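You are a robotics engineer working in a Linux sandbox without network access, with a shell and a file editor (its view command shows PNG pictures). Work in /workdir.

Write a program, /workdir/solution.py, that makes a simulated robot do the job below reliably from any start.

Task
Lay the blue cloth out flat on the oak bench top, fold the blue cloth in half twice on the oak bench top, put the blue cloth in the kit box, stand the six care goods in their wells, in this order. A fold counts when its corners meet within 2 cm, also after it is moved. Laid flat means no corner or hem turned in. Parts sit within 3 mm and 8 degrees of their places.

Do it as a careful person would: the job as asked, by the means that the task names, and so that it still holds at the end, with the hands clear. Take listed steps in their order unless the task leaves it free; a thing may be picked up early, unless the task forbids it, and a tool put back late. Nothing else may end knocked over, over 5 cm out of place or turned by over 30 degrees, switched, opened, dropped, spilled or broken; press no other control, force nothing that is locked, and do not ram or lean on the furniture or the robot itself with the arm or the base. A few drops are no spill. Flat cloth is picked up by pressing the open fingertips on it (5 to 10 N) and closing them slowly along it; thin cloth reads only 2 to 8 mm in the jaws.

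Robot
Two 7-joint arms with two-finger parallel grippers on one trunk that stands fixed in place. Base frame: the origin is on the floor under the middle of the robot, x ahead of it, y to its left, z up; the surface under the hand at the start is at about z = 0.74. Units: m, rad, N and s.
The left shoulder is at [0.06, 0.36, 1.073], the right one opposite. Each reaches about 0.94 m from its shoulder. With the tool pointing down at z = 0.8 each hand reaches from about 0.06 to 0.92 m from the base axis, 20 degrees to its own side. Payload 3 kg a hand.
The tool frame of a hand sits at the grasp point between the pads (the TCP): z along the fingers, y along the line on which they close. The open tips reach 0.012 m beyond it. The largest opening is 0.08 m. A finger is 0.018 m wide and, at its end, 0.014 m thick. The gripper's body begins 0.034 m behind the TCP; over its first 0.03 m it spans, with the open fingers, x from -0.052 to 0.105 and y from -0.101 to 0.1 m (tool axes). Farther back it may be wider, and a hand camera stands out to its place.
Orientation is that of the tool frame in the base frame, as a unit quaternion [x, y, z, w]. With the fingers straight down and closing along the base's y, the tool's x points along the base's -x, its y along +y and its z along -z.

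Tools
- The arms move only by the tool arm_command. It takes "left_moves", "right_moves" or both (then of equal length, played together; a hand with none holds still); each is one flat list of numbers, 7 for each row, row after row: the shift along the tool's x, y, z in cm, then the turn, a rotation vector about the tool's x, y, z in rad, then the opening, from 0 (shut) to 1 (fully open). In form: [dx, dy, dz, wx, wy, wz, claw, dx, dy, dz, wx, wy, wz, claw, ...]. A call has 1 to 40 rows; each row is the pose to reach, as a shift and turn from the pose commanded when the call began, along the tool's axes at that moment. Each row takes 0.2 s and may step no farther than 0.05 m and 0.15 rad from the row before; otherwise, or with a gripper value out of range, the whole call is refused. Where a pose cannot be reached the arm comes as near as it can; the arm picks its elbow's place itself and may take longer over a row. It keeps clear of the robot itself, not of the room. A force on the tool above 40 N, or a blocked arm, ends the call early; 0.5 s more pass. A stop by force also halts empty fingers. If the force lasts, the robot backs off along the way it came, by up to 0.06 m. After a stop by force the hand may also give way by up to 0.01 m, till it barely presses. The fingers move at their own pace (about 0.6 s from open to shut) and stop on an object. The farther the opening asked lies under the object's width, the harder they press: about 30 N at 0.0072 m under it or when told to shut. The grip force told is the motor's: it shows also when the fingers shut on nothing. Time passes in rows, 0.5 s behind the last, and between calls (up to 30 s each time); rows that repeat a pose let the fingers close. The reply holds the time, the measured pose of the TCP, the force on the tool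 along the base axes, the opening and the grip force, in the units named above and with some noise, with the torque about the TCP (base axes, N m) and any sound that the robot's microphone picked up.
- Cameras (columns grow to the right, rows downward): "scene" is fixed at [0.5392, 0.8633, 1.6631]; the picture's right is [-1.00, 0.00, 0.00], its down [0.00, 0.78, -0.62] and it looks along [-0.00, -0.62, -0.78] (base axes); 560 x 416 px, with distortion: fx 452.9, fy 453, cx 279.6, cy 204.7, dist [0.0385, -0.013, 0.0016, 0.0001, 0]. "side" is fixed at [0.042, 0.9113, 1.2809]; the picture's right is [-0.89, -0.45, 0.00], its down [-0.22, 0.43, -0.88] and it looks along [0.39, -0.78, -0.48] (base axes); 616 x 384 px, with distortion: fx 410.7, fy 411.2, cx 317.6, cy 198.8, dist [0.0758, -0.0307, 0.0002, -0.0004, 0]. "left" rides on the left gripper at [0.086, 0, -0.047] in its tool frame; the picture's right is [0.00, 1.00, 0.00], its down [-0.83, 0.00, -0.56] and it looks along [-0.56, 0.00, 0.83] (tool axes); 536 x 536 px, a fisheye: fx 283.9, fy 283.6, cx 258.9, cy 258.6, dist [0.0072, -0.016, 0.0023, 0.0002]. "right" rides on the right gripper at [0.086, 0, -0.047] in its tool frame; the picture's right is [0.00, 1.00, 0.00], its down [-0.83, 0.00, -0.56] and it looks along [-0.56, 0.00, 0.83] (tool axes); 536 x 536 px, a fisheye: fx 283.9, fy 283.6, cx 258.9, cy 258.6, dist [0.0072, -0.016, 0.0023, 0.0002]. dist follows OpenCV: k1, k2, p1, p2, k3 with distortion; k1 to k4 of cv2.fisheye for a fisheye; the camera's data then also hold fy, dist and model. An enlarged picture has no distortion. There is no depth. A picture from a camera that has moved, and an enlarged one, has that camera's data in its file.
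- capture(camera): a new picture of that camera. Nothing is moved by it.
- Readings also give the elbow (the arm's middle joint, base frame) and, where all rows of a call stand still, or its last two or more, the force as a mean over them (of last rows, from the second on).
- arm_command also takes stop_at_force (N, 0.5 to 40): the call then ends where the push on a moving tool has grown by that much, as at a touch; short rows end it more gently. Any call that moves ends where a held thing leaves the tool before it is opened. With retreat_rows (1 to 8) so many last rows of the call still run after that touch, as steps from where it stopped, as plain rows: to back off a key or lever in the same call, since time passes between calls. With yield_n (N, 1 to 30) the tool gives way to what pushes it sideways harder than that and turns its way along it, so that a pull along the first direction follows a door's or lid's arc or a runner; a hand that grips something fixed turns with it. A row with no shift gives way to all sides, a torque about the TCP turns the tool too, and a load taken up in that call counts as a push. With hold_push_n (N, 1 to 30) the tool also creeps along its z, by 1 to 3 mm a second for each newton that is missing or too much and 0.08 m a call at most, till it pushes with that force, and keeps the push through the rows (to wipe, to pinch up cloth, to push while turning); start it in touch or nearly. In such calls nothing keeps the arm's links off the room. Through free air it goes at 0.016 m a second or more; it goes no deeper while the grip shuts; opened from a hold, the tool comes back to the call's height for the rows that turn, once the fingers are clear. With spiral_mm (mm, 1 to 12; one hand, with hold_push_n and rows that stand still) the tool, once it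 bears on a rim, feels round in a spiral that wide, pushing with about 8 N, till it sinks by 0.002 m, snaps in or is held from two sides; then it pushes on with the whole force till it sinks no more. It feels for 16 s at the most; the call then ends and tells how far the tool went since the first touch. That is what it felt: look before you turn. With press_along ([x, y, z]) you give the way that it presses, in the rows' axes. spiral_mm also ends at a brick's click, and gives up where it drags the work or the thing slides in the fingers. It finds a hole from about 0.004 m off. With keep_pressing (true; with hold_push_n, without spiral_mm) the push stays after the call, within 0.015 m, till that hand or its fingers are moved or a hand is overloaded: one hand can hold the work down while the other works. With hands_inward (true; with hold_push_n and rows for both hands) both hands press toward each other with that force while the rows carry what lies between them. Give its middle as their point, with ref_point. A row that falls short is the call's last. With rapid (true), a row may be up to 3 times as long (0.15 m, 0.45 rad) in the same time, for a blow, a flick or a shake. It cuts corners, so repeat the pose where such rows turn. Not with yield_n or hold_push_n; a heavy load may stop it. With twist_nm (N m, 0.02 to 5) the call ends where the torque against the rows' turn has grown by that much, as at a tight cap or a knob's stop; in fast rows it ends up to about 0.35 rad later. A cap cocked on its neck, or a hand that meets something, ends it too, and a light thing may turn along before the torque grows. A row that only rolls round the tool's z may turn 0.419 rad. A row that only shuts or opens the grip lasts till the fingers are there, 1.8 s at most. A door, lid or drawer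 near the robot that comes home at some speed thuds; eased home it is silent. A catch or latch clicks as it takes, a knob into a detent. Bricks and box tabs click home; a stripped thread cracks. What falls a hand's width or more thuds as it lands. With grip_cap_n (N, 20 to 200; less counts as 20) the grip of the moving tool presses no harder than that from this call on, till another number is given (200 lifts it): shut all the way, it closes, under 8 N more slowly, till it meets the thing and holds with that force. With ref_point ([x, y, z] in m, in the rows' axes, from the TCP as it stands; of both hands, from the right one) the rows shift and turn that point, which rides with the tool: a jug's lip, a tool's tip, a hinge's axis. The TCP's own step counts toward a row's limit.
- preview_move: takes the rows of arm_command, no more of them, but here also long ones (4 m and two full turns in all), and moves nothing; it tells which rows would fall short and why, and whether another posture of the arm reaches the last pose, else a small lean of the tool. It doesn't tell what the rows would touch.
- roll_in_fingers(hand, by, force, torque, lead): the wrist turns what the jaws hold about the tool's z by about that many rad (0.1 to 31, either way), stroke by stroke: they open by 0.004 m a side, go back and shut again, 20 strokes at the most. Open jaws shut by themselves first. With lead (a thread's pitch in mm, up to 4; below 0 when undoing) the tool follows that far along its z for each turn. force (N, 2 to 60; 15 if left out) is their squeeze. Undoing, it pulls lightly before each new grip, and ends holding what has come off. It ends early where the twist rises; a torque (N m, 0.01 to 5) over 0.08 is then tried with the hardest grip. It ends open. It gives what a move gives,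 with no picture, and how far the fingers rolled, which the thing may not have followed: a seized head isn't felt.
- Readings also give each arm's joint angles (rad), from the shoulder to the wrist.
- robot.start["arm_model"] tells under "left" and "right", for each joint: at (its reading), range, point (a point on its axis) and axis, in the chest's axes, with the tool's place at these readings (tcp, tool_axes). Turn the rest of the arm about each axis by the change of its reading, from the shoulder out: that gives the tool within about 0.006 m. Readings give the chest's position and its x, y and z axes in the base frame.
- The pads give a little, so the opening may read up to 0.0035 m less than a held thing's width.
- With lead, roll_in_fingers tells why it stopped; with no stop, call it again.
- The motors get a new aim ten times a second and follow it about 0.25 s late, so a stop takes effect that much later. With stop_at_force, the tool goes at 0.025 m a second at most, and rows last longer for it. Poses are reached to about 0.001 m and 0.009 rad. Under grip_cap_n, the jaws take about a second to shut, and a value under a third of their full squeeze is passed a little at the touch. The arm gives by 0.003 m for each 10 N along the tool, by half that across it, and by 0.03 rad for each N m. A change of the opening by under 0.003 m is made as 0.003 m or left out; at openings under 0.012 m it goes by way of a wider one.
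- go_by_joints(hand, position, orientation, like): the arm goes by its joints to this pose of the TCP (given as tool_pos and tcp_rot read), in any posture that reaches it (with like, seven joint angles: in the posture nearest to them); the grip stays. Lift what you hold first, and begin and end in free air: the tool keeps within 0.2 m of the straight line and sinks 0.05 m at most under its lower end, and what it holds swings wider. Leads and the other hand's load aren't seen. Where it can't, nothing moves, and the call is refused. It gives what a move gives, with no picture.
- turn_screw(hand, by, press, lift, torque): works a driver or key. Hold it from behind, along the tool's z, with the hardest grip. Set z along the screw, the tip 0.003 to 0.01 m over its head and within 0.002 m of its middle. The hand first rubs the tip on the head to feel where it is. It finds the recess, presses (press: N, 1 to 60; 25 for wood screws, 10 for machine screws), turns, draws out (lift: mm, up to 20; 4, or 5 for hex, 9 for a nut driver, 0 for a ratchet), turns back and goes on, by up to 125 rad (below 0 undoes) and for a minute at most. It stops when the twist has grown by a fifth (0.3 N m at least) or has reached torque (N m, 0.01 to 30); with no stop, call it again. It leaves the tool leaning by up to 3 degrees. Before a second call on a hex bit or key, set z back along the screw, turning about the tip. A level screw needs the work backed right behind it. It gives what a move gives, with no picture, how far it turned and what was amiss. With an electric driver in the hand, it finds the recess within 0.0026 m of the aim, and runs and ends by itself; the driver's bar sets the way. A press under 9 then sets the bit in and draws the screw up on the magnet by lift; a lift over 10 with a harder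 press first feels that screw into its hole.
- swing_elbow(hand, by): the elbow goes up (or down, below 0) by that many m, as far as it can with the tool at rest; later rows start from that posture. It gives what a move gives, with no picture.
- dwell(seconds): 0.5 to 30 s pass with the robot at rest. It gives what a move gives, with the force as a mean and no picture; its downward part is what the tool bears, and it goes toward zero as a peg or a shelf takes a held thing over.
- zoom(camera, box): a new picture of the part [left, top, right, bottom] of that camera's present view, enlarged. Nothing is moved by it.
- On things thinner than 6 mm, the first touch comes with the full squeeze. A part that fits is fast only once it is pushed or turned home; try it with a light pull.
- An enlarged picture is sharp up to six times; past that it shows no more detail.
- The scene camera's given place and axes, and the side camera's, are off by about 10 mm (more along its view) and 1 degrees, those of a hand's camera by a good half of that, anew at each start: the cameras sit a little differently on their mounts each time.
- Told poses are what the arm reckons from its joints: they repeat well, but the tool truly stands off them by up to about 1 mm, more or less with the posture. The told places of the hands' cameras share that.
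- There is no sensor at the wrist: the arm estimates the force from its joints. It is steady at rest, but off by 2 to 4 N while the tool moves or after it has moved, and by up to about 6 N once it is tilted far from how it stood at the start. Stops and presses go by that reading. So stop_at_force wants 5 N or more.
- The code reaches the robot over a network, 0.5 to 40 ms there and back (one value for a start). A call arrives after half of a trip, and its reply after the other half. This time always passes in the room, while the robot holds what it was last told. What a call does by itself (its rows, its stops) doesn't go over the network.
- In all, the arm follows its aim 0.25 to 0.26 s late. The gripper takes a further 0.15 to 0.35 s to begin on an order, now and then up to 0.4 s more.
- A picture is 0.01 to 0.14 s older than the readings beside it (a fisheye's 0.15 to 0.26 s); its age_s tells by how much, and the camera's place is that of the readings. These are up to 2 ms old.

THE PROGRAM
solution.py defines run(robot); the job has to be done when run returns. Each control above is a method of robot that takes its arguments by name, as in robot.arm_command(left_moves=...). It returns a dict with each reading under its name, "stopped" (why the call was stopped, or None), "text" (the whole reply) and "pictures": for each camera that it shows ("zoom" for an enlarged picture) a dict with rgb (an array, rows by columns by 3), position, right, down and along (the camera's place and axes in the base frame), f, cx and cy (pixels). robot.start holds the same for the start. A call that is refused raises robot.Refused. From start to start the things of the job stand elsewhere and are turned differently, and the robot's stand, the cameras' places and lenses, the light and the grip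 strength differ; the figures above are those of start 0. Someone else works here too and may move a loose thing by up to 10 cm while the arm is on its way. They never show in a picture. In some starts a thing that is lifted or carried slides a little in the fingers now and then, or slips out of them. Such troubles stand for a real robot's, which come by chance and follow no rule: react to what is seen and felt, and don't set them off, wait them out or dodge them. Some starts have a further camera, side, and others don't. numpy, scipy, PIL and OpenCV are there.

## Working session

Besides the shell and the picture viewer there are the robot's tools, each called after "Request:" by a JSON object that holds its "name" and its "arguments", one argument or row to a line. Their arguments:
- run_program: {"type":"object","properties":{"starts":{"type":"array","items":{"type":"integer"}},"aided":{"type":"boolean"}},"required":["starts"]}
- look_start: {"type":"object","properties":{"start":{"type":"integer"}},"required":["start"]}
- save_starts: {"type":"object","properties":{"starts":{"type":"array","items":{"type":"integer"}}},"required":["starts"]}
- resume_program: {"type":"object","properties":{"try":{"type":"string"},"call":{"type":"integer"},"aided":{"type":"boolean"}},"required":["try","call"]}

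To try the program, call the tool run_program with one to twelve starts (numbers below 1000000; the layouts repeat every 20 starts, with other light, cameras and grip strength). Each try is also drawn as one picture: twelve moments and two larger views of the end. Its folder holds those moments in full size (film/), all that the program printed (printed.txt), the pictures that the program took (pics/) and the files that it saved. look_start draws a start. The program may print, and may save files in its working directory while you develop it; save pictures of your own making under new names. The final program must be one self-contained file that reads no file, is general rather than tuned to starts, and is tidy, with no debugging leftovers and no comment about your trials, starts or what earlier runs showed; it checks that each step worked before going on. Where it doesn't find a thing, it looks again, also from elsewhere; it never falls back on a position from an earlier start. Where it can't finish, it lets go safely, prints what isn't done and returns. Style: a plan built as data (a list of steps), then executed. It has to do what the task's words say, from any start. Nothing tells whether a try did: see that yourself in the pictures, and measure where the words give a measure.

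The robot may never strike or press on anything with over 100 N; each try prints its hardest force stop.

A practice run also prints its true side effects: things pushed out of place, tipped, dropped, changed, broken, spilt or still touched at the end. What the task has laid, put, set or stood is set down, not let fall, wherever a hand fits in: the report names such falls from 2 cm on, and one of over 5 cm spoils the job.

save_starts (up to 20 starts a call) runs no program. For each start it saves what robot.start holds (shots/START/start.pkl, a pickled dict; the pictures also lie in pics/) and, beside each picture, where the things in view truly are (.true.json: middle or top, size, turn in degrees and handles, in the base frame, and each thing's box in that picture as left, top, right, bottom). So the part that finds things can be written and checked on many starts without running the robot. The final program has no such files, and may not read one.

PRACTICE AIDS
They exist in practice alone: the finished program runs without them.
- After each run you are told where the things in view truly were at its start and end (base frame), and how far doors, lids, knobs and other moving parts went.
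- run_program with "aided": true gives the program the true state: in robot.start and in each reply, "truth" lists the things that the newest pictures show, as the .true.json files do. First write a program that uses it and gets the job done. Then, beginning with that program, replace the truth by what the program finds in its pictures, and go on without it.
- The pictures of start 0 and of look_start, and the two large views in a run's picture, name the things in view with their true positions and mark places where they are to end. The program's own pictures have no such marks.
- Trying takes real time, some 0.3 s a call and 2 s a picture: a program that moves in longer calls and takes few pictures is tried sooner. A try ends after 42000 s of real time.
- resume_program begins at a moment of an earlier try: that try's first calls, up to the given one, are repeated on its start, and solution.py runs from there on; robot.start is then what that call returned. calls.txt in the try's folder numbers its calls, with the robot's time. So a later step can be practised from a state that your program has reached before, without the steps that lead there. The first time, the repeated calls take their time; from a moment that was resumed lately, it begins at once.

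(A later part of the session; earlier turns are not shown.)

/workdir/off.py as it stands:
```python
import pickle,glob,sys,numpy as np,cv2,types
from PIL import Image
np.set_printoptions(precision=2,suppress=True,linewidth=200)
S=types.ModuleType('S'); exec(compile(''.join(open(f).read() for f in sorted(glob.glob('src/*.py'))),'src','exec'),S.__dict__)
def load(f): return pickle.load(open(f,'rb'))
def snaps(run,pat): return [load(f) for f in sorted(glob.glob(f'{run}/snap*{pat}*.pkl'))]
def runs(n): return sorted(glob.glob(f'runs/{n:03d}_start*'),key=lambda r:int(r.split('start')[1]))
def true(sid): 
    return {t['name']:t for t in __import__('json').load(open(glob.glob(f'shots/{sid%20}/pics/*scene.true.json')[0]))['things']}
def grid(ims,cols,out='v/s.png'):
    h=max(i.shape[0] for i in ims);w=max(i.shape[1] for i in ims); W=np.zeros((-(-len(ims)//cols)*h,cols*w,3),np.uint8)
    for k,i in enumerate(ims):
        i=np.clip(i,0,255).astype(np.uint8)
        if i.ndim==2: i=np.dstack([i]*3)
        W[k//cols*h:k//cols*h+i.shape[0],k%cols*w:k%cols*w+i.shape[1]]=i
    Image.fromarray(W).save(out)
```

```bash
cd /workdir; for s in 22 24 25 27; do echo "== $s"; grep edges runs/037_start$s/log.txt; awk '/^STEP put/{f=1} /^STEP stand/{f=0} f' runs/037_start$s/log.txt | grep -v snap | sed 's/real=[0-9]* clk=//' | cut -c1-200 | sed -n 2,11p; done; python3 - <<'E'
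from off import *
for s in (20,22,24,25,27,33,36,37):
    out=[]
    for f in sorted(glob.glob(f'runs/037_start{s}/snap*.pkl')):
        if 'put' in f or 'bench' in f:
            d=load(f)
            for t in d['truth'] or []:
                if t['name']=='kit box' or 'box' in t['name']:
                    r=(t['name'],tuple(t['centre'][:2]),t.get('turn',t.get('yaw_deg')))
                    if not out or out[-1][1]!=r: out.append((f.split('snap')[1][:3],r))
    print(s,out)
print([ (t['name'],list(t.keys())) for t in d['truth']][:3])
E
```

```text
== 22
edges [ 0.239   0.9412 -0.6897  0.5098] bay [ 0.5046 -0.2675] work [0.5275 0.08  ]
#130  n=14  266.8 R=[0.507, -0.3448, 0.9297, 1.5779, 0.0011, -0.298] F=[1.9, 1.1, 1.2] o=0.0801 g=0.0
#132  n=17  271.6 L=[0.447, 0.5204, 0.9804, -1.5708, 0.0, 0.0028] F=[-1.3, 0.5, 1.4] o=0.0801 g=0.1 R=[0.5127, -0.024, 0.7735, 0.058, -0.0021, 0.0019] F=[0.1, -1.5, 1.1] o=0.0339 g=0.1
#133  n=1  272.4 R=[0.5114, -0.0241, 0.7623, 0.058, -0.0001, 0.004] F=[-0.8, -1.7, 0.4] o=0.0339 g=0.0
#134  n=18 {'hold_push_n': 6} 276.5 R=[0.5125, -0.0073, 0.7548, 0.06, 0.0061, -0.0018] F=[-0.4, -2.3, 6.7] o=0.0028 g=22.5
#135  n=1  277.4 R=[0.5114, -0.0078, 0.7822, 0.06, 0.0041, -0.0039] F=[0.6, 2.1, 0.1] o=0.0028 g=22.3
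hold {'right': 0.0028}
#136  n=18  281.5 R=[0.5055, -0.3284, 0.7633, -0.0, -0.002, -0.006] F=[0.5, -1.4, -0.3] o=0.0028 g=22.8
#137  n=1  282.6 R=[0.5055, -0.3286, 0.7632, 0.0, -0.002, -0.006] F=[0.9, -0.7, -0.2] o=0.0238 g=0.1
#138  n=4  283.9 R=[0.5051, -0.3289, 0.8438, 0.0, -0.002, -0.006] F=[0.2, -0.5, -1.1] o=0.0238 g=0.1
#139  n=17  287.9 R=[0.5049, -0.3437, 0.9294, 1.5751, -0.0008, -0.2938] F=[0.7, -0.6, -0.1] o=0.0798 g=0.1
== 24
edges [ 0.3893  1.0899 -0.6918  0.5106] bay [ 0.6537 -0.2701] work [0.5768 0.08  ]
#209  n=12  431.9 R=[0.6551, -0.3478, 0.9308, 1.5708, 0.0014, -0.3024] F=[-0.6, 1.4, 1.0] o=0.08 g=0.0
#211  n=19  437.2 L=[0.4966, 0.5203, 0.9799, -1.5736, -0.0028, 0.0] F=[-0.7, -1.4, 0.2] o=0.08 g=0.1 R=[0.6604, -0.0384, 0.7743, 0.02, -0.002, -0.002] F=[0.9, 1.0, 0.6] o=0.0338 g=0.1
#212  n=2  438.1 R=[0.6596, -0.0395, 0.7613, 0.02, -0.002, -0.002] F=[1.0, 1.4, 0.9] o=0.0338 g=0.1
#213  n=18 {'hold_push_n': 6} 442.3 R=[0.6599, -0.0219, 0.7542, 0.028, 0.008, 0.0021] F=[0.9, 0.0, 5.8] o=0.0021 g=4.7
#214  n=1  443.1 R=[0.6593, -0.0216, 0.7829, 0.028, 0.008, 0.0001] F=[0.0, 0.2, 0.6] o=0.0019 g=4.5
hold {'right': 0.0019}
#215  n=18  447.3 R=[0.6532, -0.3303, 0.7623, 0.004, 0.002, 0.004] F=[1.6, 1.2, 1.0] o=0.0019 g=5.1
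#216  n=1  448.4 R=[0.6536, -0.331, 0.7619, 0.002, 0.002, 0.002] F=[0.6, 0.3, 1.8] o=0.024 g=0.1
#217  n=4  449.7 R=[0.6535, -0.3311, 0.8417, 0.002, 0.002, 0.002] F=[1.8, 0.6, 1.4] o=0.024 g=0.1
#218  n=17  453.7 R=[0.6553, -0.3459, 0.9302, 1.5679, -0.0075, -0.2996] F=[1.9, 1.0, 0.6] o=0.0795 g=0.0
== 25
edges [ 0.2914  0.9874 -0.5393  0.6588] bay [ 0.554  -0.1196] work [0.5275 0.1689]
#110  n=12  224.0 R=[0.5537, -0.197, 0.9311, 1.5694, -0.0016, -0.3054] F=[2.3, -2.7, -1.4] o=0.0799 g=0.1
#112  n=19  229.1 L=[0.4472, 0.6092, 0.9805, -1.5694, 0.0042, 0.0014] F=[-1.6, 0.9, -1.4] o=0.0799 g=0.0 R=[0.5596, 0.025, 0.7742, -0.028, 0.002, -0.002] F=[0.5, -1.1, 0.4] o=0.034 g=0.0
#113  n=2  230.0 R=[0.5589, 0.0244, 0.7622, -0.028, 0.002, -0.002] F=[2.1, -2.7, 0.4] o=0.034 g=0.0
#114  n=18 {'hold_push_n': 6} 234.1 R=[0.5601, 0.0418, 0.7546, -0.03, 0.0001, 0.008] F=[1.8, -3.3, 5.8] o=0.0034 g=17.8
#115  n=1  234.8 R=[0.5592, 0.0416, 0.7816, -0.03, -0.0019, 0.008] F=[3.5, -0.4, 0.4] o=0.0031 g=17.6
hold {'right': 0.0031}
#116  n=14  238.1 R=[0.554, -0.1804, 0.7641, 0.006, 0.0, 0.0] F=[0.7, -0.9, -0.6] o=0.0031 g=17.2
#117  n=1  239.2 R=[0.5541, -0.1807, 0.7642, 0.004, 0.0, 0.0] F=[1.2, -0.9, -0.3] o=0.0241 g=0.1
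#118  n=4  240.6 R=[0.5536, -0.1814, 0.8444, 0.004, 0.0, 0.0] F=[0.6, -2.0, -0.3] o=0.0241 g=0.0
#119  n=17  244.5 R=[0.554, -0.1947, 0.9299, 1.5737, 0.0004, -0.3038] F=[1.9, -0.4, 0.4] o=0.0799 g=0.0
== 27
edges [ 0.2402  0.9373 -0.6887  0.5085] bay [ 0.5043 -0.2699] work [0.5275 0.08  ]
#215  n=12  388.0 R=[0.5033, -0.3479, 0.9316, 1.5737, -0.001, -0.3052] F=[-0.3, -0.3, 1.2] o=0.0799 g=0.1
#217  n=19  392.9 L=[0.4473, 0.5201, 0.9799, -1.5736, -0.0028, 0.0028] F=[-0.8, 0.3, -0.2] o=0.0801 g=0.2 R=[0.5103, -0.0222, 0.7747, -0.002, 0.002, 0.004] F=[-0.5, -0.1, 0.8] o=0.0342 g=0.1
#218  n=2  393.9 R=[0.5081, -0.0226, 0.7619, 0.0, 0.002, -0.006] F=[0.2, -0.2, 1.0] o=0.0342 g=0.0
#219  n=18 {'hold_push_n': 6} 398.0 R=[0.5095, -0.0065, 0.7549, -0.004, 0.004, 0.006] F=[-0.4, -0.5, 5.9] o=0.0027 g=2.5
#220  n=1  399.2 R=[0.5084, -0.0062, 0.7825, -0.002, 0.002, 0.004] F=[-1.0, 0.4, 1.1] o=0.0019 g=19.9
hold {'right': 0.0019}
#221  n=19  403.6 R=[0.5051, -0.3308, 0.763, -0.0, -0.004, -0.004] F=[-1.2, 0.8, 0.9] o=0.0019 g=20.1
#222  n=1  404.7 R=[0.5052, -0.3311, 0.7629, -0.0, -0.004, -0.004] F=[-1.5, 0.7, 0.7] o=0.024 g=0.0
#223  n=4  406.0 R=[0.5052, -0.3312, 0.8435, 0.0, -0.004, -0.004] F=[0.0, -0.8, 0.0] o=0.024 g=0.0
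#224  n=17  410.0 R=[0.5039, -0.346, 0.9291, 1.5679, 0.001, -0.2996] F=[-0.8, -0.4, 0.0] o=0.0801 g=0.0Traceback (most recent call last):
  File "<stdin>", line 9, in <module>
KeyError: 'centre'
```

```bash
cd /workdir; awk '/^STEP stand/{f=1} f' runs/037_start37/log.txt | grep -v 'snap' | sed 's/real=[0-9]* clk=//' | grep -n -i 'stop\|FAILED\|STEP\|go_by\|TEXT' | cut -c1-300 | head -40; grep edges runs/037_start37/log.txt; cat runs/037_start37/printed.txt | head -30
```

```text
1:STEP stand the pink polish jar in its well call 152
15:#169  n=16 {'stop_at_force': 6} 327.0 R=[0.4918, -0.2379, 0.7794, 0.1581, -0.0023, 0.0038] F=[0.3, 0.0, 0.1] o=0.0367 g=38.4 STOP stopped in row 16 (right hand): the force on the tool changed by as much as was asked; the commanded pose now lies on the row's line, as far along as the tool got
19:STEP stand the green silk reel in its well call 172
33:#189  n=16 {'stop_at_force': 6} 353.1 R=[0.5552, -0.2895, 0.7969, 1.4307, 0.0002, 0.0028] F=[2.3, 1.0, -1.8] o=0.0247 g=37.5 STOP stopped in row 9 (right hand): the force on the tool changed by as much as was asked; the commanded pose now lies on the row's line, as far along as the tool got
38:STEP stand the purple pearl vial in its well call 193
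46:#204  n=5  387.3 R=[0.4383, -0.3747, 0.865, 0.05, 0.002, 0.0] F=[1.2, 0.1, -0.2] o=0.0 g=28.5 STOP stopped in row 4 (right hand): the held thing left the tool; the commanded pose is now the measured one
47:FAILED stopped on the way: stopped in row 4 (right hand): the held thing left the tool; the commanded pose is now the measured one
49:STEP stand the purple pearl vial in its well call 205
70:FAILED the purple pearl vial was not where it had been seen
72:STEP stand the purple pearl vial in its well call 240
89:FAILED the purple pearl vial is not in the fingers
90:#267  n=5  466.7 R=[0.4363, -0.3877, 0.894, 0.044, 0.0001, -0.006] F=[1.9, -0.4, -3.3] o=0.0 g=26.3 STOP stopped in row 5 (right hand): the arm was blocked (forearm on something outside); the commanded pose is now the measured one
91:STEP stand the purple pearl vial in its well call 267
108:FAILED the purple pearl vial is not in the fingers
109:#294  n=5  503.0 R=[0.4373, -0.3879, 0.8917, 0.044, 0.0041, -0.0039] F=[0.8, -0.9, 0.0] o=0.0 g=28.6 STOP stopped in row 5 (right hand): the arm was blocked (forearm on something outside); the commanded pose is now the measured one
110:STEP stand the purple pearl vial in its well call 294
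133:FAILED the purple pearl vial is not in the fingers
134:#331  n=5  553.1 R=[0.4326, -0.3876, 0.8875, 0.048, -0.0097, -0.0142] F=[1.2, 0.6, -1.1] o=0.0 g=28.0 STOP stopped in row 5 (right hand): the arm was blocked; the commanded pose is now the measured one
135:STEP stand the purple pearl vial in its well call 331
153:FAILED the purple pearl vial was not where it had been seen
155:STEP stand the yellow wax stick in its well call 362
170:#381  n=16 {'stop_at_force': 6} 614.6 R=[0.556, -0.2362, 0.779, 0.3273, 0.0003, -0.002] F=[2.2, -0.3, 0.7] o=0.0198 g=38.1 STOP stopped in row 16 (right hand): the force on the tool changed by as much as was asked; the commanded pose now lies on the row's line, as far along as the tool got
174:STEP stand the red dusting brush in its well call 384
183:FAILED the red dusting brush is not in the fingers
185:#398  n=3  632.9 R=[0.4763, -0.3679, 0.9197, 1.1083, -0.0183, -0.016] F=[2.3, -0.2, -0.9] o=0.0 g=29.6 STOP stopped in row 2 (right hand): the arm was blocked; the commanded pose is now the measured one
186:#399 go_by_joints n=0 {'hand': 'right', 'position': [0.42, -0.4, 1.05], 'like': [0.222, -0.206, 0.12, 2.29, 0.028, 1.054, 0.325], 'orientation': [0.0, 1.0, 0.0, 0.0]} 635.2 R=[0.4201, -0.3996, 1.0503, -0.004, 0.0, 0.0] F=[2.4, 0.9, -1.7] o=0.0 g=29.6
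187:STEP stand the red dusting brush in its well call 399
196:FAILED the red dusting brush is not in the fingers
198:STEP stand the red dusting brush in its well call 412
207:FAILED the red dusting brush is not in the fingers
209:STEP stand the red dusting brush in its well call 425
218:FAILED the red dusting brush is not in the fingers
220:STEP stand the red dusting brush in its well call 438
229:FAILED the red dusting brush is not in the fingers
231:STEP stand the red dusting brush in its well call 451
240:FAILED the red dusting brush is not in the fingers
242:STEP stand the teal wash bottle in its well call 464
257:#483  n=16 {'stop_at_force': 6} 738.6 R=[0.6133, -0.2369, 0.7835, 0.104, 0.0, 0.0] F=[0.4, -1.2, 1.9] o=0.0294 g=38.4
261:STEP check the box call 486
edges [ 0.2908  0.987  -0.5382  0.6576] bay [ 0.5534 -0.1182] work [0.5275 0.1703]
while spreading the cloth: the cloth is not in the fingers
could not fold the cloth in half again: the quarters do not lie on each other
could not put the cloth in the kit box: the cloth is not inside the box
could not stand the purple pearl vial in its well: stopped on the way: stopped in row 4 (right hand): the held thing left the tool; the commanded pose is now the measured one
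could not stand the purple pearl vial in its well: the purple pearl vial was not where it had been seen
could not stand the purple pearl vial in its well: the purple pearl vial is not in the fingers
could not stand the purple pearl vial in its well: the purple pearl vial is not in the fingers
could not stand the purple pearl vial in its well: the purple pearl vial is not in the fingers
could not stand the purple pearl vial in its well: the purple pearl vial was not where it had been seen
could not stand the red dusting brush in its well: the red dusting brush is not in the fingers
could not stand the red dusting brush in its well: the red dusting brush is not in the fingers
could not stand the red dusting brush in its well: the red dusting brush is not in the fingers
could not stand the red dusting brush in its well: the red dusting brush is not in the fingers
could not stand the red dusting brush in its well: the red dusting brush is not in the fingers
could not stand the red dusting brush in its well: the red dusting brush is not in the fingers
not done: fold the cloth in half again; put the cloth in the kit box; stand the purple pearl vial in its well; stand the red dusting brush in its well
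```

```bash
cd /workdir; python3 - <<'E'
from off import *
import re
for f in sorted(glob.glob('runs/037_start37/snap*stand*.pkl')):
    d=load(f); st=d['st']
    print(f.split('snap')[1][:22],np.array(st['right_joint angles']),np.array(st['right_elbow']),np.array(st['right_tool_pos']))
d=load(f)
for t in d['truth']: print(t)
import pickle
s=pickle.load(open('shots/0/start.pkl','rb')); print([j['range'] for j in s['arm_model']['right']['joints']] if 'joints' in s['arm_model']['right'] else s['arm_model']['right'])
E
```

```text
034_see_stand-pink-wel [ 0.31  0.23 -0.08  1.82  0.11  1.49  0.2 ] [ 0.21 -0.32  1.36] [ 0.57 -0.21  1.03]
035_see_stand-pink-wel [ 0.18  0.32 -0.24  2.14  0.12  0.7  -0.16] [ 0.24 -0.35  1.35] [ 0.63 -0.39  0.9 ]
036_see_stand-pink-wel [ 0.15  0.57 -0.2   1.79  0.15  0.8  -0.17] [ 0.3  -0.34  1.3 ] [ 0.72 -0.38  0.88]
037_see_stand-pink-wel [ 0.15  0.52 -0.19  2.13  0.17  0.51 -0.2 ] [ 0.29 -0.34  1.31] [ 0.63 -0.39  0.81]
038_see_stand-pink-wel [ 0.36  0.22 -0.1   2.27  0.04  0.65  0.07] [ 0.2  -0.32  1.36] [ 0.58 -0.22  0.9 ]
039_see_stand-pink-wel [ 0.4   0.01 -0.13  2.57  0.01  0.56  0.11] [ 0.14 -0.34  1.39] [ 0.49 -0.24  0.9 ]
040_see_stand-green-we [ 0.37  0.23 -0.13  1.83  0.12  1.48  0.2 ] [ 0.21 -0.32  1.36] [ 0.57 -0.21  1.03]
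041_see_stand-green-we [ 0.04 -0.31 -0.31  2.91 -0.19  0.53  0.85] [ 0.04 -0.39  1.4 ] [ 0.39 -0.43  0.9 ]
042_see_stand-green-we [ 0.05 -0.24 -0.33  2.92 -0.17  0.44  0.81] [ 0.06 -0.39  1.4 ] [ 0.39 -0.44  0.88]
043_see_stand-green-we [ 0.13  0.07 -0.32  2.9   0.16  0.17  0.58] [ 0.16 -0.37  1.38] [ 0.39 -0.44  0.81]
044_see_stand-green-we [ 0.63  0.23 -0.33  2.29  0.12  0.65 -1.21] [ 0.19 -0.29  1.36] [ 0.57 -0.21  0.9 ]
045_see_stand-green-we [ 0.5   0.15 -0.35  2.4   0.09  0.6  -1.35] [ 0.18 -0.33  1.37] [ 0.56 -0.29  0.9 ]
046_see_stand-purple-w [ 0.59  0.24 -0.38  1.83  0.17  1.49  0.16] [ 0.2  -0.3   1.36] [ 0.57 -0.21  1.03]
047_see_stand-purple-w [ 0.5  -0.19 -0.57  2.78 -0.2   0.53  0.05] [ 0.09 -0.4   1.4 ] [ 0.44 -0.37  0.9 ]
048_see_stand-purple-w [ 0.56  0.13 -0.56  2.51  0.13  0.53 -0.18] [ 0.18 -0.34  1.38] [ 0.53 -0.37  0.88]
049_see_stand-purple-w [ 0.51  0.15 -0.48  2.77  0.29  0.24 -0.3 ] [ 0.18 -0.33  1.37] [ 0.44 -0.37  0.81]
050_see_stand-purple-w [ 0.64  0.25 -0.44  1.83  0.18  1.49  0.14] [ 0.2  -0.3   1.36] [ 0.57 -0.22  1.03]
051_see_stand-purple-w [ 0.82  0.43 -0.33  1.56  0.32  1.54  0.43] [ 0.22 -0.23  1.33] [ 0.55 -0.01  1.03]
052_see_stand-purple-w [ 0.57 -0.17 -0.66  2.74 -0.2   0.55  0.06] [ 0.1 -0.4  1.4] [ 0.45 -0.38  0.9 ]
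053_see_stand-purple-w [ 0.69  0.24 -0.48  1.84  0.19  1.48  0.14] [ 0.2  -0.3   1.36] [ 0.57 -0.21  1.03]
054_see_stand-purple-w [ 0.85  0.43 -0.37  1.56  0.33  1.54  0.41] [ 0.22 -0.23  1.33] [ 0.55 -0.01  1.03]
055_see_stand-purple-w [ 0.63  0.17 -0.62  2.46  0.19  0.55 -0.17] [ 0.18 -0.33  1.37] [ 0.54 -0.37  0.88]
056_see_stand-purple-w [ 0.55  0.2  -0.52  2.71  0.36  0.29 -0.33] [ 0.19 -0.33  1.37] [ 0.46 -0.38  0.81]
057_see_stand-purple-w [ 0.61 -0.15 -0.69  2.72 -0.19  0.54  0.06] [ 0.1  -0.39  1.39] [ 0.46 -0.38  0.9 ]
058_see_stand-purple-w [ 0.72  0.25 -0.52  1.84  0.2   1.48  0.13] [ 0.2  -0.29  1.36] [ 0.57 -0.21  1.03]
059_see_stand-purple-w [ 0.87  0.43 -0.39  1.56  0.35  1.54  0.4 ] [ 0.22 -0.23  1.33] [ 0.55 -0.01  1.03]
060_see_stand-purple-w [ 0.65  0.18 -0.65  2.45  0.2   0.55 -0.2 ] [ 0.19 -0.33  1.37] [ 0.54 -0.37  0.88]
061_see_stand-purple-w [ 0.57  0.21 -0.54  2.69  0.38  0.29 -0.37] [ 0.2  -0.32  1.37] [ 0.46 -0.38  0.81]
062_see_stand-purple-w [ 0.67 -0.14 -0.75  2.71 -0.18  0.55 -0.15] [ 0.11 -0.39  1.39] [ 0.46 -0.38  0.9 ]
063_see_stand-purple-w [ 0.82  0.27 -0.63  1.83  0.22  1.49  0.11] [ 0.2  -0.28  1.36] [ 0.57 -0.22  1.03]
064_see_stand-purple-w [ 0.94  0.46 -0.49  1.55  0.38  1.56  0.38] [ 0.21 -0.22  1.32] [ 0.55 -0.01  1.03]
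065_see_stand-purple-w [ 0.73  0.18 -0.69  2.46  0.23  0.55 -0.38] [ 0.19 -0.32  1.37] [ 0.54 -0.35  0.88]
066_see_stand-purple-w [ 0.61  0.22 -0.58  2.69  0.42  0.3  -0.59] [ 0.2  -0.32  1.37] [ 0.46 -0.38  0.81]
067_see_stand-purple-w [ 0.84  0.28 -0.66  1.82  0.24  1.5   0.1 ] [ 0.2  -0.28  1.36] [ 0.57 -0.21  1.03]
068_see_stand-purple-w [ 0.97  0.46 -0.52  1.56  0.4   1.56  0.38] [ 0.21 -0.21  1.32] [ 0.55 -0.01  1.03]
069_see_stand-purple-w [ 0.73 -0.2  -0.84  2.74 -0.29  0.56  0.13] [ 0.1  -0.41  1.39] [ 0.45 -0.38  0.9 ]
070_see_stand-purple-w [ 0.89  0.28 -0.72  1.83  0.25  1.5   0.09] [ 0.19 -0.28  1.36] [ 0.57 -0.22  1.03]
071_see_stand-purple-w [ 1.    0.47 -0.56  1.55  0.42  1.57  0.37] [ 0.21 -0.21  1.32] [ 0.55 -0.01  1.03]
072_see_stand-purple-w [ 0.78  0.21 -0.78  2.45  0.28  0.56 -0.25] [ 0.19 -0.31  1.37] [ 0.54 -0.37  0.88]
073_see_stand-purple-w [ 0.69  0.22 -0.64  2.7   0.47  0.29 -0.41] [ 0.19 -0.31  1.37] [ 0.46 -0.38  0.81]
074_see_stand-purple-w [ 0.85 -0.18 -0.95  2.72 -0.29  0.55  0.12] [ 0.1  -0.41  1.39] [ 0.46 -0.38  0.9 ]
075_see_stand-purple-w [ 0.94  0.3  -0.77  1.82  0.27  1.51  0.07] [ 0.2  -0.27  1.36] [ 0.57 -0.21  1.03]
076_see_stand-purple-w [ 1.05  0.49 -0.63  1.55  0.43  1.58  0.35] [ 0.21 -0.2   1.32] [ 0.55 -0.01  1.03]
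077_see_stand-purple-w [ 0.87  0.17 -0.91  2.52  0.27  0.54 -0.3 ] [ 0.18 -0.32  1.38] [ 0.52 -0.39  0.88]
078_see_stand-purple-w [ 0.77  0.19 -0.73  2.77  0.5   0.26 -0.47] [ 0.18 -0.32  1.37] [ 0.44 -0.39  0.81]
079_see_stand-purple-w [ 0.85  0.28 -0.67  1.82  0.24  1.51  0.1 ] [ 0.2  -0.28  1.36] [ 0.57 -0.21  1.03]
080_see_stand-purple-w [ 1.    0.47 -0.56  1.56  0.41  1.56  0.36] [ 0.21 -0.21  1.32] [ 0.55 -0.01  1.03]
081_see_stand-purple-w [ 0.77 -0.21 -0.88  2.75 -0.32  0.55  0.15] [ 0.09 -0.42  1.39] [ 0.45 -0.38  0.9 ]
082_see_stand-purple-w [ 0.94  0.29 -0.77  1.83  0.26  1.5   0.08] [ 0.19 -0.27  1.36] [ 0.57 -0.21  1.03]
083_see_stand-purple-w [ 1.04  0.48 -0.62  1.55  0.44  1.58  0.35] [ 0.21 -0.21  1.32] [ 0.55 -0.01  1.03]
084_see_stand-purple-w [ 0.87  0.22 -0.85  2.46  0.32  0.56 -0.28] [ 0.19 -0.31  1.37] [ 0.54 -0.37  0.88]
085_see_stand-purple-w [ 0.78  0.24 -0.71  2.69  0.51  0.31 -0.43] [ 0.19 -0.3   1.37] [ 0.46 -0.38  0.81]
086_see_stand-purple-w [ 0.89 -0.2  -0.99  2.72 -0.32  0.55  0.14] [ 0.1  -0.42  1.39] [ 0.46 -0.38  0.9 ]
087_see_stand-purple-w [ 0.98  0.32 -0.83  1.82  0.29  1.52  0.06] [ 0.2  -0.27  1.35] [ 0.57 -0.22  1.03]
088_see_stand-purple-w [ 1.08  0.49 -0.66  1.55  0.46  1.58  0.34] [ 0.2  -0.2   1.32] [ 0.55 -0.01  1.03]
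089_see_stand-purple-w [ 0.89  0.18 -0.92  2.5   0.28  0.55 -0.31] [ 0.18 -0.32  1.38] [ 0.53 -0.39  0.88]
090_see_stand-purple-w [ 0.79  0.19 -0.74  2.76  0.51  0.27 -0.48] [ 0.18 -0.31  1.37] [ 0.44 -0.39  0.81]
091_see_stand-purple-w [ 0.88  0.28 -0.7   1.83  0.24  1.5   0.09] [ 0.2  -0.28  1.36] [ 0.57 -0.21  1.03]
092_see_stand-purple-w [ 1.02  0.47 -0.59  1.56  0.42  1.57  0.36] [ 0.21 -0.21  1.32] [ 0.55 -0.01  1.03]
093_see_stand-purple-w [ 0.8  -0.21 -0.92  2.74 -0.3   0.55  0.13] [ 0.1  -0.42  1.39] [ 0.45 -0.38  0.9 ]
094_see_stand-purple-w [ 0.96  0.31 -0.79  1.83  0.27  1.5   0.08] [ 0.19 -0.27  1.36] [ 0.57 -0.21  1.03]
095_see_stand-purple-w [ 1.06  0.49 -0.64  1.55  0.44  1.58  0.35] [ 0.2  -0.2   1.32] [ 0.55 -0.01  1.03]
096_see_stand-purple-w [ 0.84  0.22 -0.83  2.45  0.32  0.56 -0.27] [ 0.19 -0.31  1.37] [ 0.54 -0.37  0.88]
097_see_stand-purple-w [ 0.78  0.25 -0.72  2.68  0.54  0.32 -0.47] [ 0.2  -0.3   1.36] [ 0.46 -0.38  0.81]
098_see_stand-purple-w [ 0.9  -0.17 -1.    2.7  -0.28  0.56 -0.08] [ 0.11 -0.41  1.39] [ 0.46 -0.38  0.9 ]
099_see_stand-purple-w [ 1.02  0.31 -0.86  1.84  0.29  1.51  0.05] [ 0.19 -0.27  1.36] [ 0.57 -0.21  1.03]
100_see_stand-purple-w [ 1.09  0.51 -0.69  1.54  0.47  1.59  0.33] [ 0.2  -0.2   1.32] [ 0.55 -0.01  1.03]
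101_see_stand-purple-w [ 0.94  0.23 -0.89  2.45  0.34  0.58 -0.47] [ 0.18 -0.3   1.37] [ 0.54 -0.35  0.88]
102_see_stand-purple-w [ 0.8   0.24 -0.73  2.69  0.55  0.3  -0.67] [ 0.19 -0.3   1.36] [ 0.46 -0.38  0.81]
103_see_stand-purple-w [ 0.89 -0.2  -0.99  2.72 -0.32  0.55  0.14] [ 0.1  -0.42  1.39] [ 0.46 -0.38  0.9 ]
104_see_stand-purple-w [ 0.97  0.32 -0.82  1.82  0.29  1.52  0.06] [ 0.19 -0.27  1.36] [ 0.57 -0.22  1.03]
105_see_stand-purple-w [ 1.1   0.51 -0.7   1.54  0.47  1.59  0.32] [ 0.2  -0.2   1.32] [ 0.55 -0.01  1.03]
106_see_stand-purple-w [ 0.95  0.18 -0.98  2.52  0.29  0.54 -0.31] [ 0.17 -0.32  1.38] [ 0.52 -0.39  0.88]
107_see_stand-purple-w [ 0.83  0.2  -0.78  2.76  0.54  0.28 -0.5 ] [ 0.18 -0.31  1.37] [ 0.44 -0.39  0.81]
108_see_stand-purple-w [ 0.89  0.29 -0.72  1.83  0.25  1.5   0.09] [ 0.2  -0.28  1.36] [ 0.57 -0.21  1.03]
109_see_stand-purple-w [ 1.04  0.48 -0.62  1.55  0.43  1.58  0.35] [ 0.2  -0.21  1.32] [ 0.55 -0.01  1.03]
110_see_stand-purple-w [ 0.81 -0.22 -0.92  2.75 -0.34  0.56  0.17] [ 0.09 -0.42  1.39] [ 0.45 -0.38  0.9 ]
111_see_stand-purple-w [ 0.98  0.31 -0.81  1.82  0.28  1.51  0.07] [ 0.19 -0.27  1.36] [ 0.57 -0.21  1.03]
112_see_stand-purple-w [ 1.07  0.5  -0.66  1.55  0.46  1.59  0.34] [ 0.2  -0.2   1.32] [ 0.55 -0.01  1.03]
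113_see_stand-purple-w [ 0.9   0.23 -0.89  2.46  0.34  0.57 -0.29] [ 0.19 -0.3   1.37] [ 0.54 -0.37  0.88]
114_see_stand-purple-w [ 0.78  0.25 -0.71  2.68  0.56  0.31 -0.48] [ 0.2  -0.3   1.36] [ 0.46 -0.38  0.81]
115_see_stand-purple-w [ 0.96 -0.19 -1.06  2.7  -0.33  0.56 -0.05] [ 0.11 -0.42  1.39] [ 0.46 -0.38  0.9 ]
116_see_stand-purple-w [ 1.05  0.34 -0.91  1.82  0.31  1.53  0.03] [ 0.19 -0.26  1.35] [ 0.57 -0.21  1.03]
117_see_stand-purple-w [ 1.13  0.52 -0.73  1.55  0.49  1.6   0.32] [ 0.2  -0.19  1.32] [ 0.55 -0.01  1.03]
118_see_stand-purple-w [ 0.97  0.24 -0.92  2.46  0.36  0.56 -0.47] [ 0.18 -0.3   1.37] [ 0.54 -0.35  0.88]
119_see_stand-purple-w [ 0.84  0.27 -0.77  2.67  0.61  0.33 -0.73] [ 0.2  -0.29  1.36] [ 0.46 -0.38  0.81]
120_see_stand-purple-w [ 1.02 -0.19 -1.12  2.69 -0.34  0.57 -0.04] [ 0.11 -0.42  1.39] [ 0.47 -0.38  0.9 ]
121_see_stand-purple-w [ 1.07  0.35 -0.93  1.82  0.32  1.52  0.03] [ 0.19 -0.26  1.35] [ 0.57 -0.21  1.03]
122_see_stand-purple-w [ 1.16  0.54 -0.79  1.55  0.52  1.6   0.3 ] [ 0.2  -0.19  1.32] [ 0.55 -0.01  1.03]
123_see_stand-yellow-w [ 1.06  0.35 -0.92  1.81  0.33  1.53  0.03] [ 0.19 -0.26  1.35] [ 0.57 -0.21  1.03]
124_see_stand-yellow-w [ 1.16  0.54 -0.78  1.54  0.51  1.61  0.3 ] [ 0.2  -0.19  1.31] [ 0.55 -0.01  1.03]
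125_see_stand-yellow-w [ 1.12  0.09 -1.14  2.53  0.15  0.58 -0.2 ] [ 0.15 -0.34  1.39] [ 0.52 -0.38  0.9 ]
126_see_stand-yellow-w [ 0.84  0.44 -0.86  2.22  0.52  0.69 -0.44] [ 0.23 -0.27  1.34] [ 0.6  -0.38  0.88]
127_see_stand-yellow-w [ 0.85  0.39 -0.79  2.49  0.66  0.46 -0.56] [ 0.22 -0.27  1.34] [ 0.52 -0.38  0.82]
128_see_stand-yellow-w [ 1.01  0.51 -0.79  2.03  0.5   0.81 -0.41] [ 0.22 -0.22  1.32] [ 0.64 -0.21  0.9 ]
129_see_stand-yellow-w [ 1.18  0.28 -0.92  2.35  0.36  0.66 -0.34] [ 0.17 -0.26  1.36] [ 0.56 -0.24  0.9 ]
130_see_stand-red-well [ 1.11  0.36 -0.98  1.82  0.34  1.53  0.02] [ 0.19 -0.25  1.35] [ 0.57 -0.21  1.03]
131_see_stand-red-well [ 1.17  0.54 -0.79  1.54  0.52  1.61  0.3 ] [ 0.2  -0.19  1.31] [ 0.55 -0.01  1.03]
132_see_stand-red-well [ 1.12 -0.09 -1.13  2.63 -0.14  0.55 -0.98] [ 0.13 -0.39  1.39] [ 0.49 -0.36  0.9 ]
133_see_stand-red-well [ 1.15  0.21 -0.98  2.5   0.34  0.55 -1.2 ] [ 0.17 -0.29  1.37] [ 0.53 -0.3   0.88]
134_see_stand-red-well [ 0.92  0.29 -0.83  2.63  0.61  0.37 -1.56] [ 0.2  -0.28  1.36] [ 0.48 -0.37  0.82]
135_see_stand-red-well [0.19 0.22 0.07 1.84 0.08 1.47 0.23] [ 0.2  -0.33  1.36] [ 0.57 -0.21  1.03]
136_see_stand-red-well [0.39 0.41 0.2  1.57 0.13 1.5  0.55] [ 0.24 -0.27  1.33] [ 0.55 -0.01  1.03]
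137_see_stand-red-well [ 0.03 -0.04 -0.02  2.63 -0.    0.55 -1.08] [ 0.13 -0.36  1.39] [ 0.49 -0.36  0.9 ]
138_see_stand-red-well [ 0.09  0.11  0.04  2.5  -0.01  0.52 -0.96] [ 0.18 -0.35  1.38] [ 0.53 -0.3   0.88]
139_see_stand-red-well [-0.01  0.18 -0.01  2.66  0.02  0.3  -1.13] [ 0.2  -0.36  1.37] [ 0.48 -0.37  0.82]
140_see_stand-red-well [0.14 0.23 0.12 1.83 0.07 1.48 0.24] [ 0.21 -0.33  1.36] [ 0.57 -0.21  1.03]
141_see_stand-red-well [0.35 0.42 0.24 1.57 0.12 1.5  0.56] [ 0.24 -0.27  1.33] [ 0.55 -0.01  1.03]
142_see_stand-red-well [-0.01 -0.04  0.02  2.64  0.    0.54 -1.08] [ 0.13 -0.36  1.39] [ 0.49 -0.36  0.9 ]
143_see_stand-red-well [ 0.05  0.11  0.07  2.5  -0.02  0.53 -0.95] [ 0.18 -0.35  1.38] [ 0.53 -0.3   0.88]
144_see_stand-red-well [-0.04  0.18  0.02  2.66 -0.01  0.3  -1.11] [ 0.2  -0.36  1.37] [ 0.48 -0.37  0.82]
145_see_stand-red-well [0.1  0.22 0.16 1.83 0.07 1.47 0.24] [ 0.21 -0.33  1.36] [ 0.57 -0.21  1.03]
146_see_stand-red-well [0.32 0.43 0.28 1.57 0.1  1.5  0.56] [ 0.24 -0.28  1.33] [ 0.55 -0.01  1.03]
147_see_stand-red-well [-0.05 -0.04  0.05  2.63  0.02  0.55 -1.1 ] [ 0.13 -0.36  1.39] [ 0.49 -0.36  0.9 ]
148_see_stand-red-well [ 0.02  0.11  0.11  2.5  -0.03  0.52 -0.94] [ 0.18 -0.35  1.38] [ 0.53 -0.3   0.88]
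149_see_stand-red-well [-0.08  0.18  0.05  2.66 -0.03  0.3  -1.09] [ 0.2  -0.37  1.37] [ 0.48 -0.37  0.82]
150_see_stand-red-well [0.07 0.23 0.19 1.83 0.06 1.48 0.25] [ 0.21 -0.33  1.36] [ 0.57 -0.21  1.03]
151_see_stand-red-well [0.29 0.42 0.31 1.57 0.09 1.5  0.58] [ 0.25 -0.28  1.33] [ 0.55 -0.01  1.03]
152_see_stand-red-well [-0.08 -0.03  0.09  2.62  0.01  0.55 -1.1 ] [ 0.13 -0.36  1.39] [ 0.49 -0.36  0.9 ]
153_see_stand-red-well [-0.01  0.12  0.14  2.5  -0.04  0.52 -0.94] [ 0.18 -0.35  1.38] [ 0.53 -0.3   0.88]
154_see_stand-red-well [-0.11  0.18  0.08  2.65 -0.04  0.31 -1.09] [ 0.2  -0.37  1.37] [ 0.48 -0.37  0.82]
155_see_stand-red-well [0.05 0.23 0.21 1.83 0.05 1.48 0.26] [ 0.21 -0.34  1.36] [ 0.57 -0.21  1.03]
156_see_stand-red-well [0.28 0.42 0.33 1.57 0.09 1.5  0.57] [ 0.25 -0.28  1.33] [ 0.55 -0.01  1.03]
157_see_stand-red-well [-0.09 -0.04  0.1   2.63  0.02  0.55 -1.1 ] [ 0.13 -0.36  1.39] [ 0.49 -0.35  0.9 ]
158_see_stand-red-well [-0.03  0.11  0.15  2.51 -0.03  0.53 -0.94] [ 0.18 -0.35  1.38] [ 0.52 -0.3   0.88]
159_see_stand-red-well [-0.12  0.18  0.08  2.66 -0.05  0.31 -1.08] [ 0.2  -0.37  1.37] [ 0.48 -0.37  0.82]
160_see_stand-teal-wel [0.03 0.23 0.24 1.83 0.05 1.48 0.26] [ 0.21 -0.34  1.36] [ 0.57 -0.21  1.03]
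161_see_stand-teal-wel [0.26 0.43 0.35 1.57 0.08 1.49 0.58] [ 0.25 -0.28  1.33] [ 0.55 -0.01  1.03]
162_see_stand-teal-wel [ 0.19 -0.21  0.34  2.82  0.15  0.52 -0.2 ] [ 0.07 -0.33  1.4 ] [ 0.38 -0.18  0.9 ]
163_see_stand-teal-wel [ 0.14  0.07  0.37  2.58 -0.06  0.51 -0.02] [ 0.15 -0.32  1.38] [ 0.45 -0.14  0.88]
164_see_stand-teal-wel [ 0.14  0.03  0.36  2.83 -0.04  0.28 -0.04] [ 0.14 -0.32  1.39] [ 0.38 -0.18  0.83]
165_see_stand-teal-wel [-0.01  0.53  0.24  1.8  -0.16  0.83  0.2 ] [ 0.29 -0.34  1.3 ] [ 0.7  -0.23  0.9 ]
166_see_stand-teal-wel [-0.03  0.3   0.25  2.15 -0.12  0.69  0.2 ] [ 0.23 -0.35  1.35] [ 0.61 -0.24  0.9 ]
{'name': 'blue cloth', 'centre': [0.554, -0.116, 0.748], 'corners': [[0.621, -0.191, 0.757], [0.631, -0.058, 0.745], [0.475, -0.049, 0.745], [0.489, -0.185, 0.76]], 'top_z': 0.771, 'own_corners': [[0.622, -0.052, 0.748], [0.59, -0.025, 0.752], [0.631, -0.058, 0.745], [0.624, -0.052, 0.753]], 'lies_open': 0.28}
{'name': 'oak bench top', 'top': [0.64, 0.06, 0.74], 'size': [1.18, 0.68], 'yaw': -90.0}
{'name': 'kit box', 'top': [0.552, -0.116, 0.744], 'size': [0.184, 0.182], 'yaw': -91.0}
{'name': 'teal wash bottle', 'centre': [0.613, -0.238, 0.779], 'size': [0.031, 0.031, 0.07], 'yaw': -63.0, 'tilt': 0, 'foot_top_z': [0.744, 0.814]}
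{'name': 'yellow wax stick', 'centre': [0.555, -0.237, 0.772], 'size': [0.02, 0.02, 0.056], 'yaw': 81.0, 'tilt': 0, 'foot_top_z': [0.744, 0.8]}
{'name': 'pink polish jar', 'centre': [0.491, -0.235, 0.765], 'size': [0.038, 0.038, 0.042], 'yaw': 35.0, 'tilt': 0, 'foot_top_z': [0.744, 0.786]}
{'name': 'red dusting brush', 'centre': [0.498, -0.36, 0.747], 'size': [0.014, 0.014, 0.057], 'yaw': -62.0, 'tilt': 89, 'foot_top_z': [0.739, 0.754]}
{'name': 'green silk reel', 'centre': [0.555, -0.289, 0.767], 'size': [0.025, 0.025, 0.046], 'yaw': 108.0, 'tilt': 0, 'foot_top_z': [0.744, 0.79]}
{'name': 'purple pearl vial', 'centre': [0.45, -0.398, 0.748], 'size': [0.016, 0.016, 0.05], 'yaw': -125.0, 'tilt': 90, 'foot_top_z': [0.737, 0.759]}
{'name': 'navy kit box', 'centre': [0.551, -0.168, 0.753], 'size': [0.296, 0.19, 0.026], 'yaw': -91.0, 'tilt': 0, 'foot_top_z': [0.74, 0.766]}
{'at': [0.08622, 0.07173, -0.03595, 2.22634, 0.00349, 0.84334, 0.04817], 'range': [[-2.86234, 2.86234], [-1.72788, 1.72788], [-2.86234, 2.86234], [0.10472, 3.03687], [-2.86234, 2.86234], [-0.57596, 3.12414], [-3.64774, 2.07694]], 'point': [[0.06, -0.36, 0.0], [0.06, -0.36, 0.0], [0.0826, -0.358, 0.3152], [0.1648, -0.3539, 0.3093], [0.5061, -0.3372, 0.1156], [0.5061, -0.3372, 0.1156], [0.594, -0.333, 0.0086]], 'axis': [[0.0, 0.0, 1.0], [-0.0861, 0.9963, 0.0], [0.0714, 0.0062, 0.9974], [-0.0503, 0.9987, -0.0026], [0.7461, 0.0359, -0.6648], [-0.0479, 0.9989, 0.0001], [0.0002, 0.0001, -1.0]], 'slides': [False, False, False, False, False, False, False], 'tcp': [0.594, -0.333, -0.0914], 'tool_axes': [[-1.0, 0.0002, -0.0002], [0.0002, 1.0, 0.0001], [0.0002, 0.0001, -1.0]]}
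```

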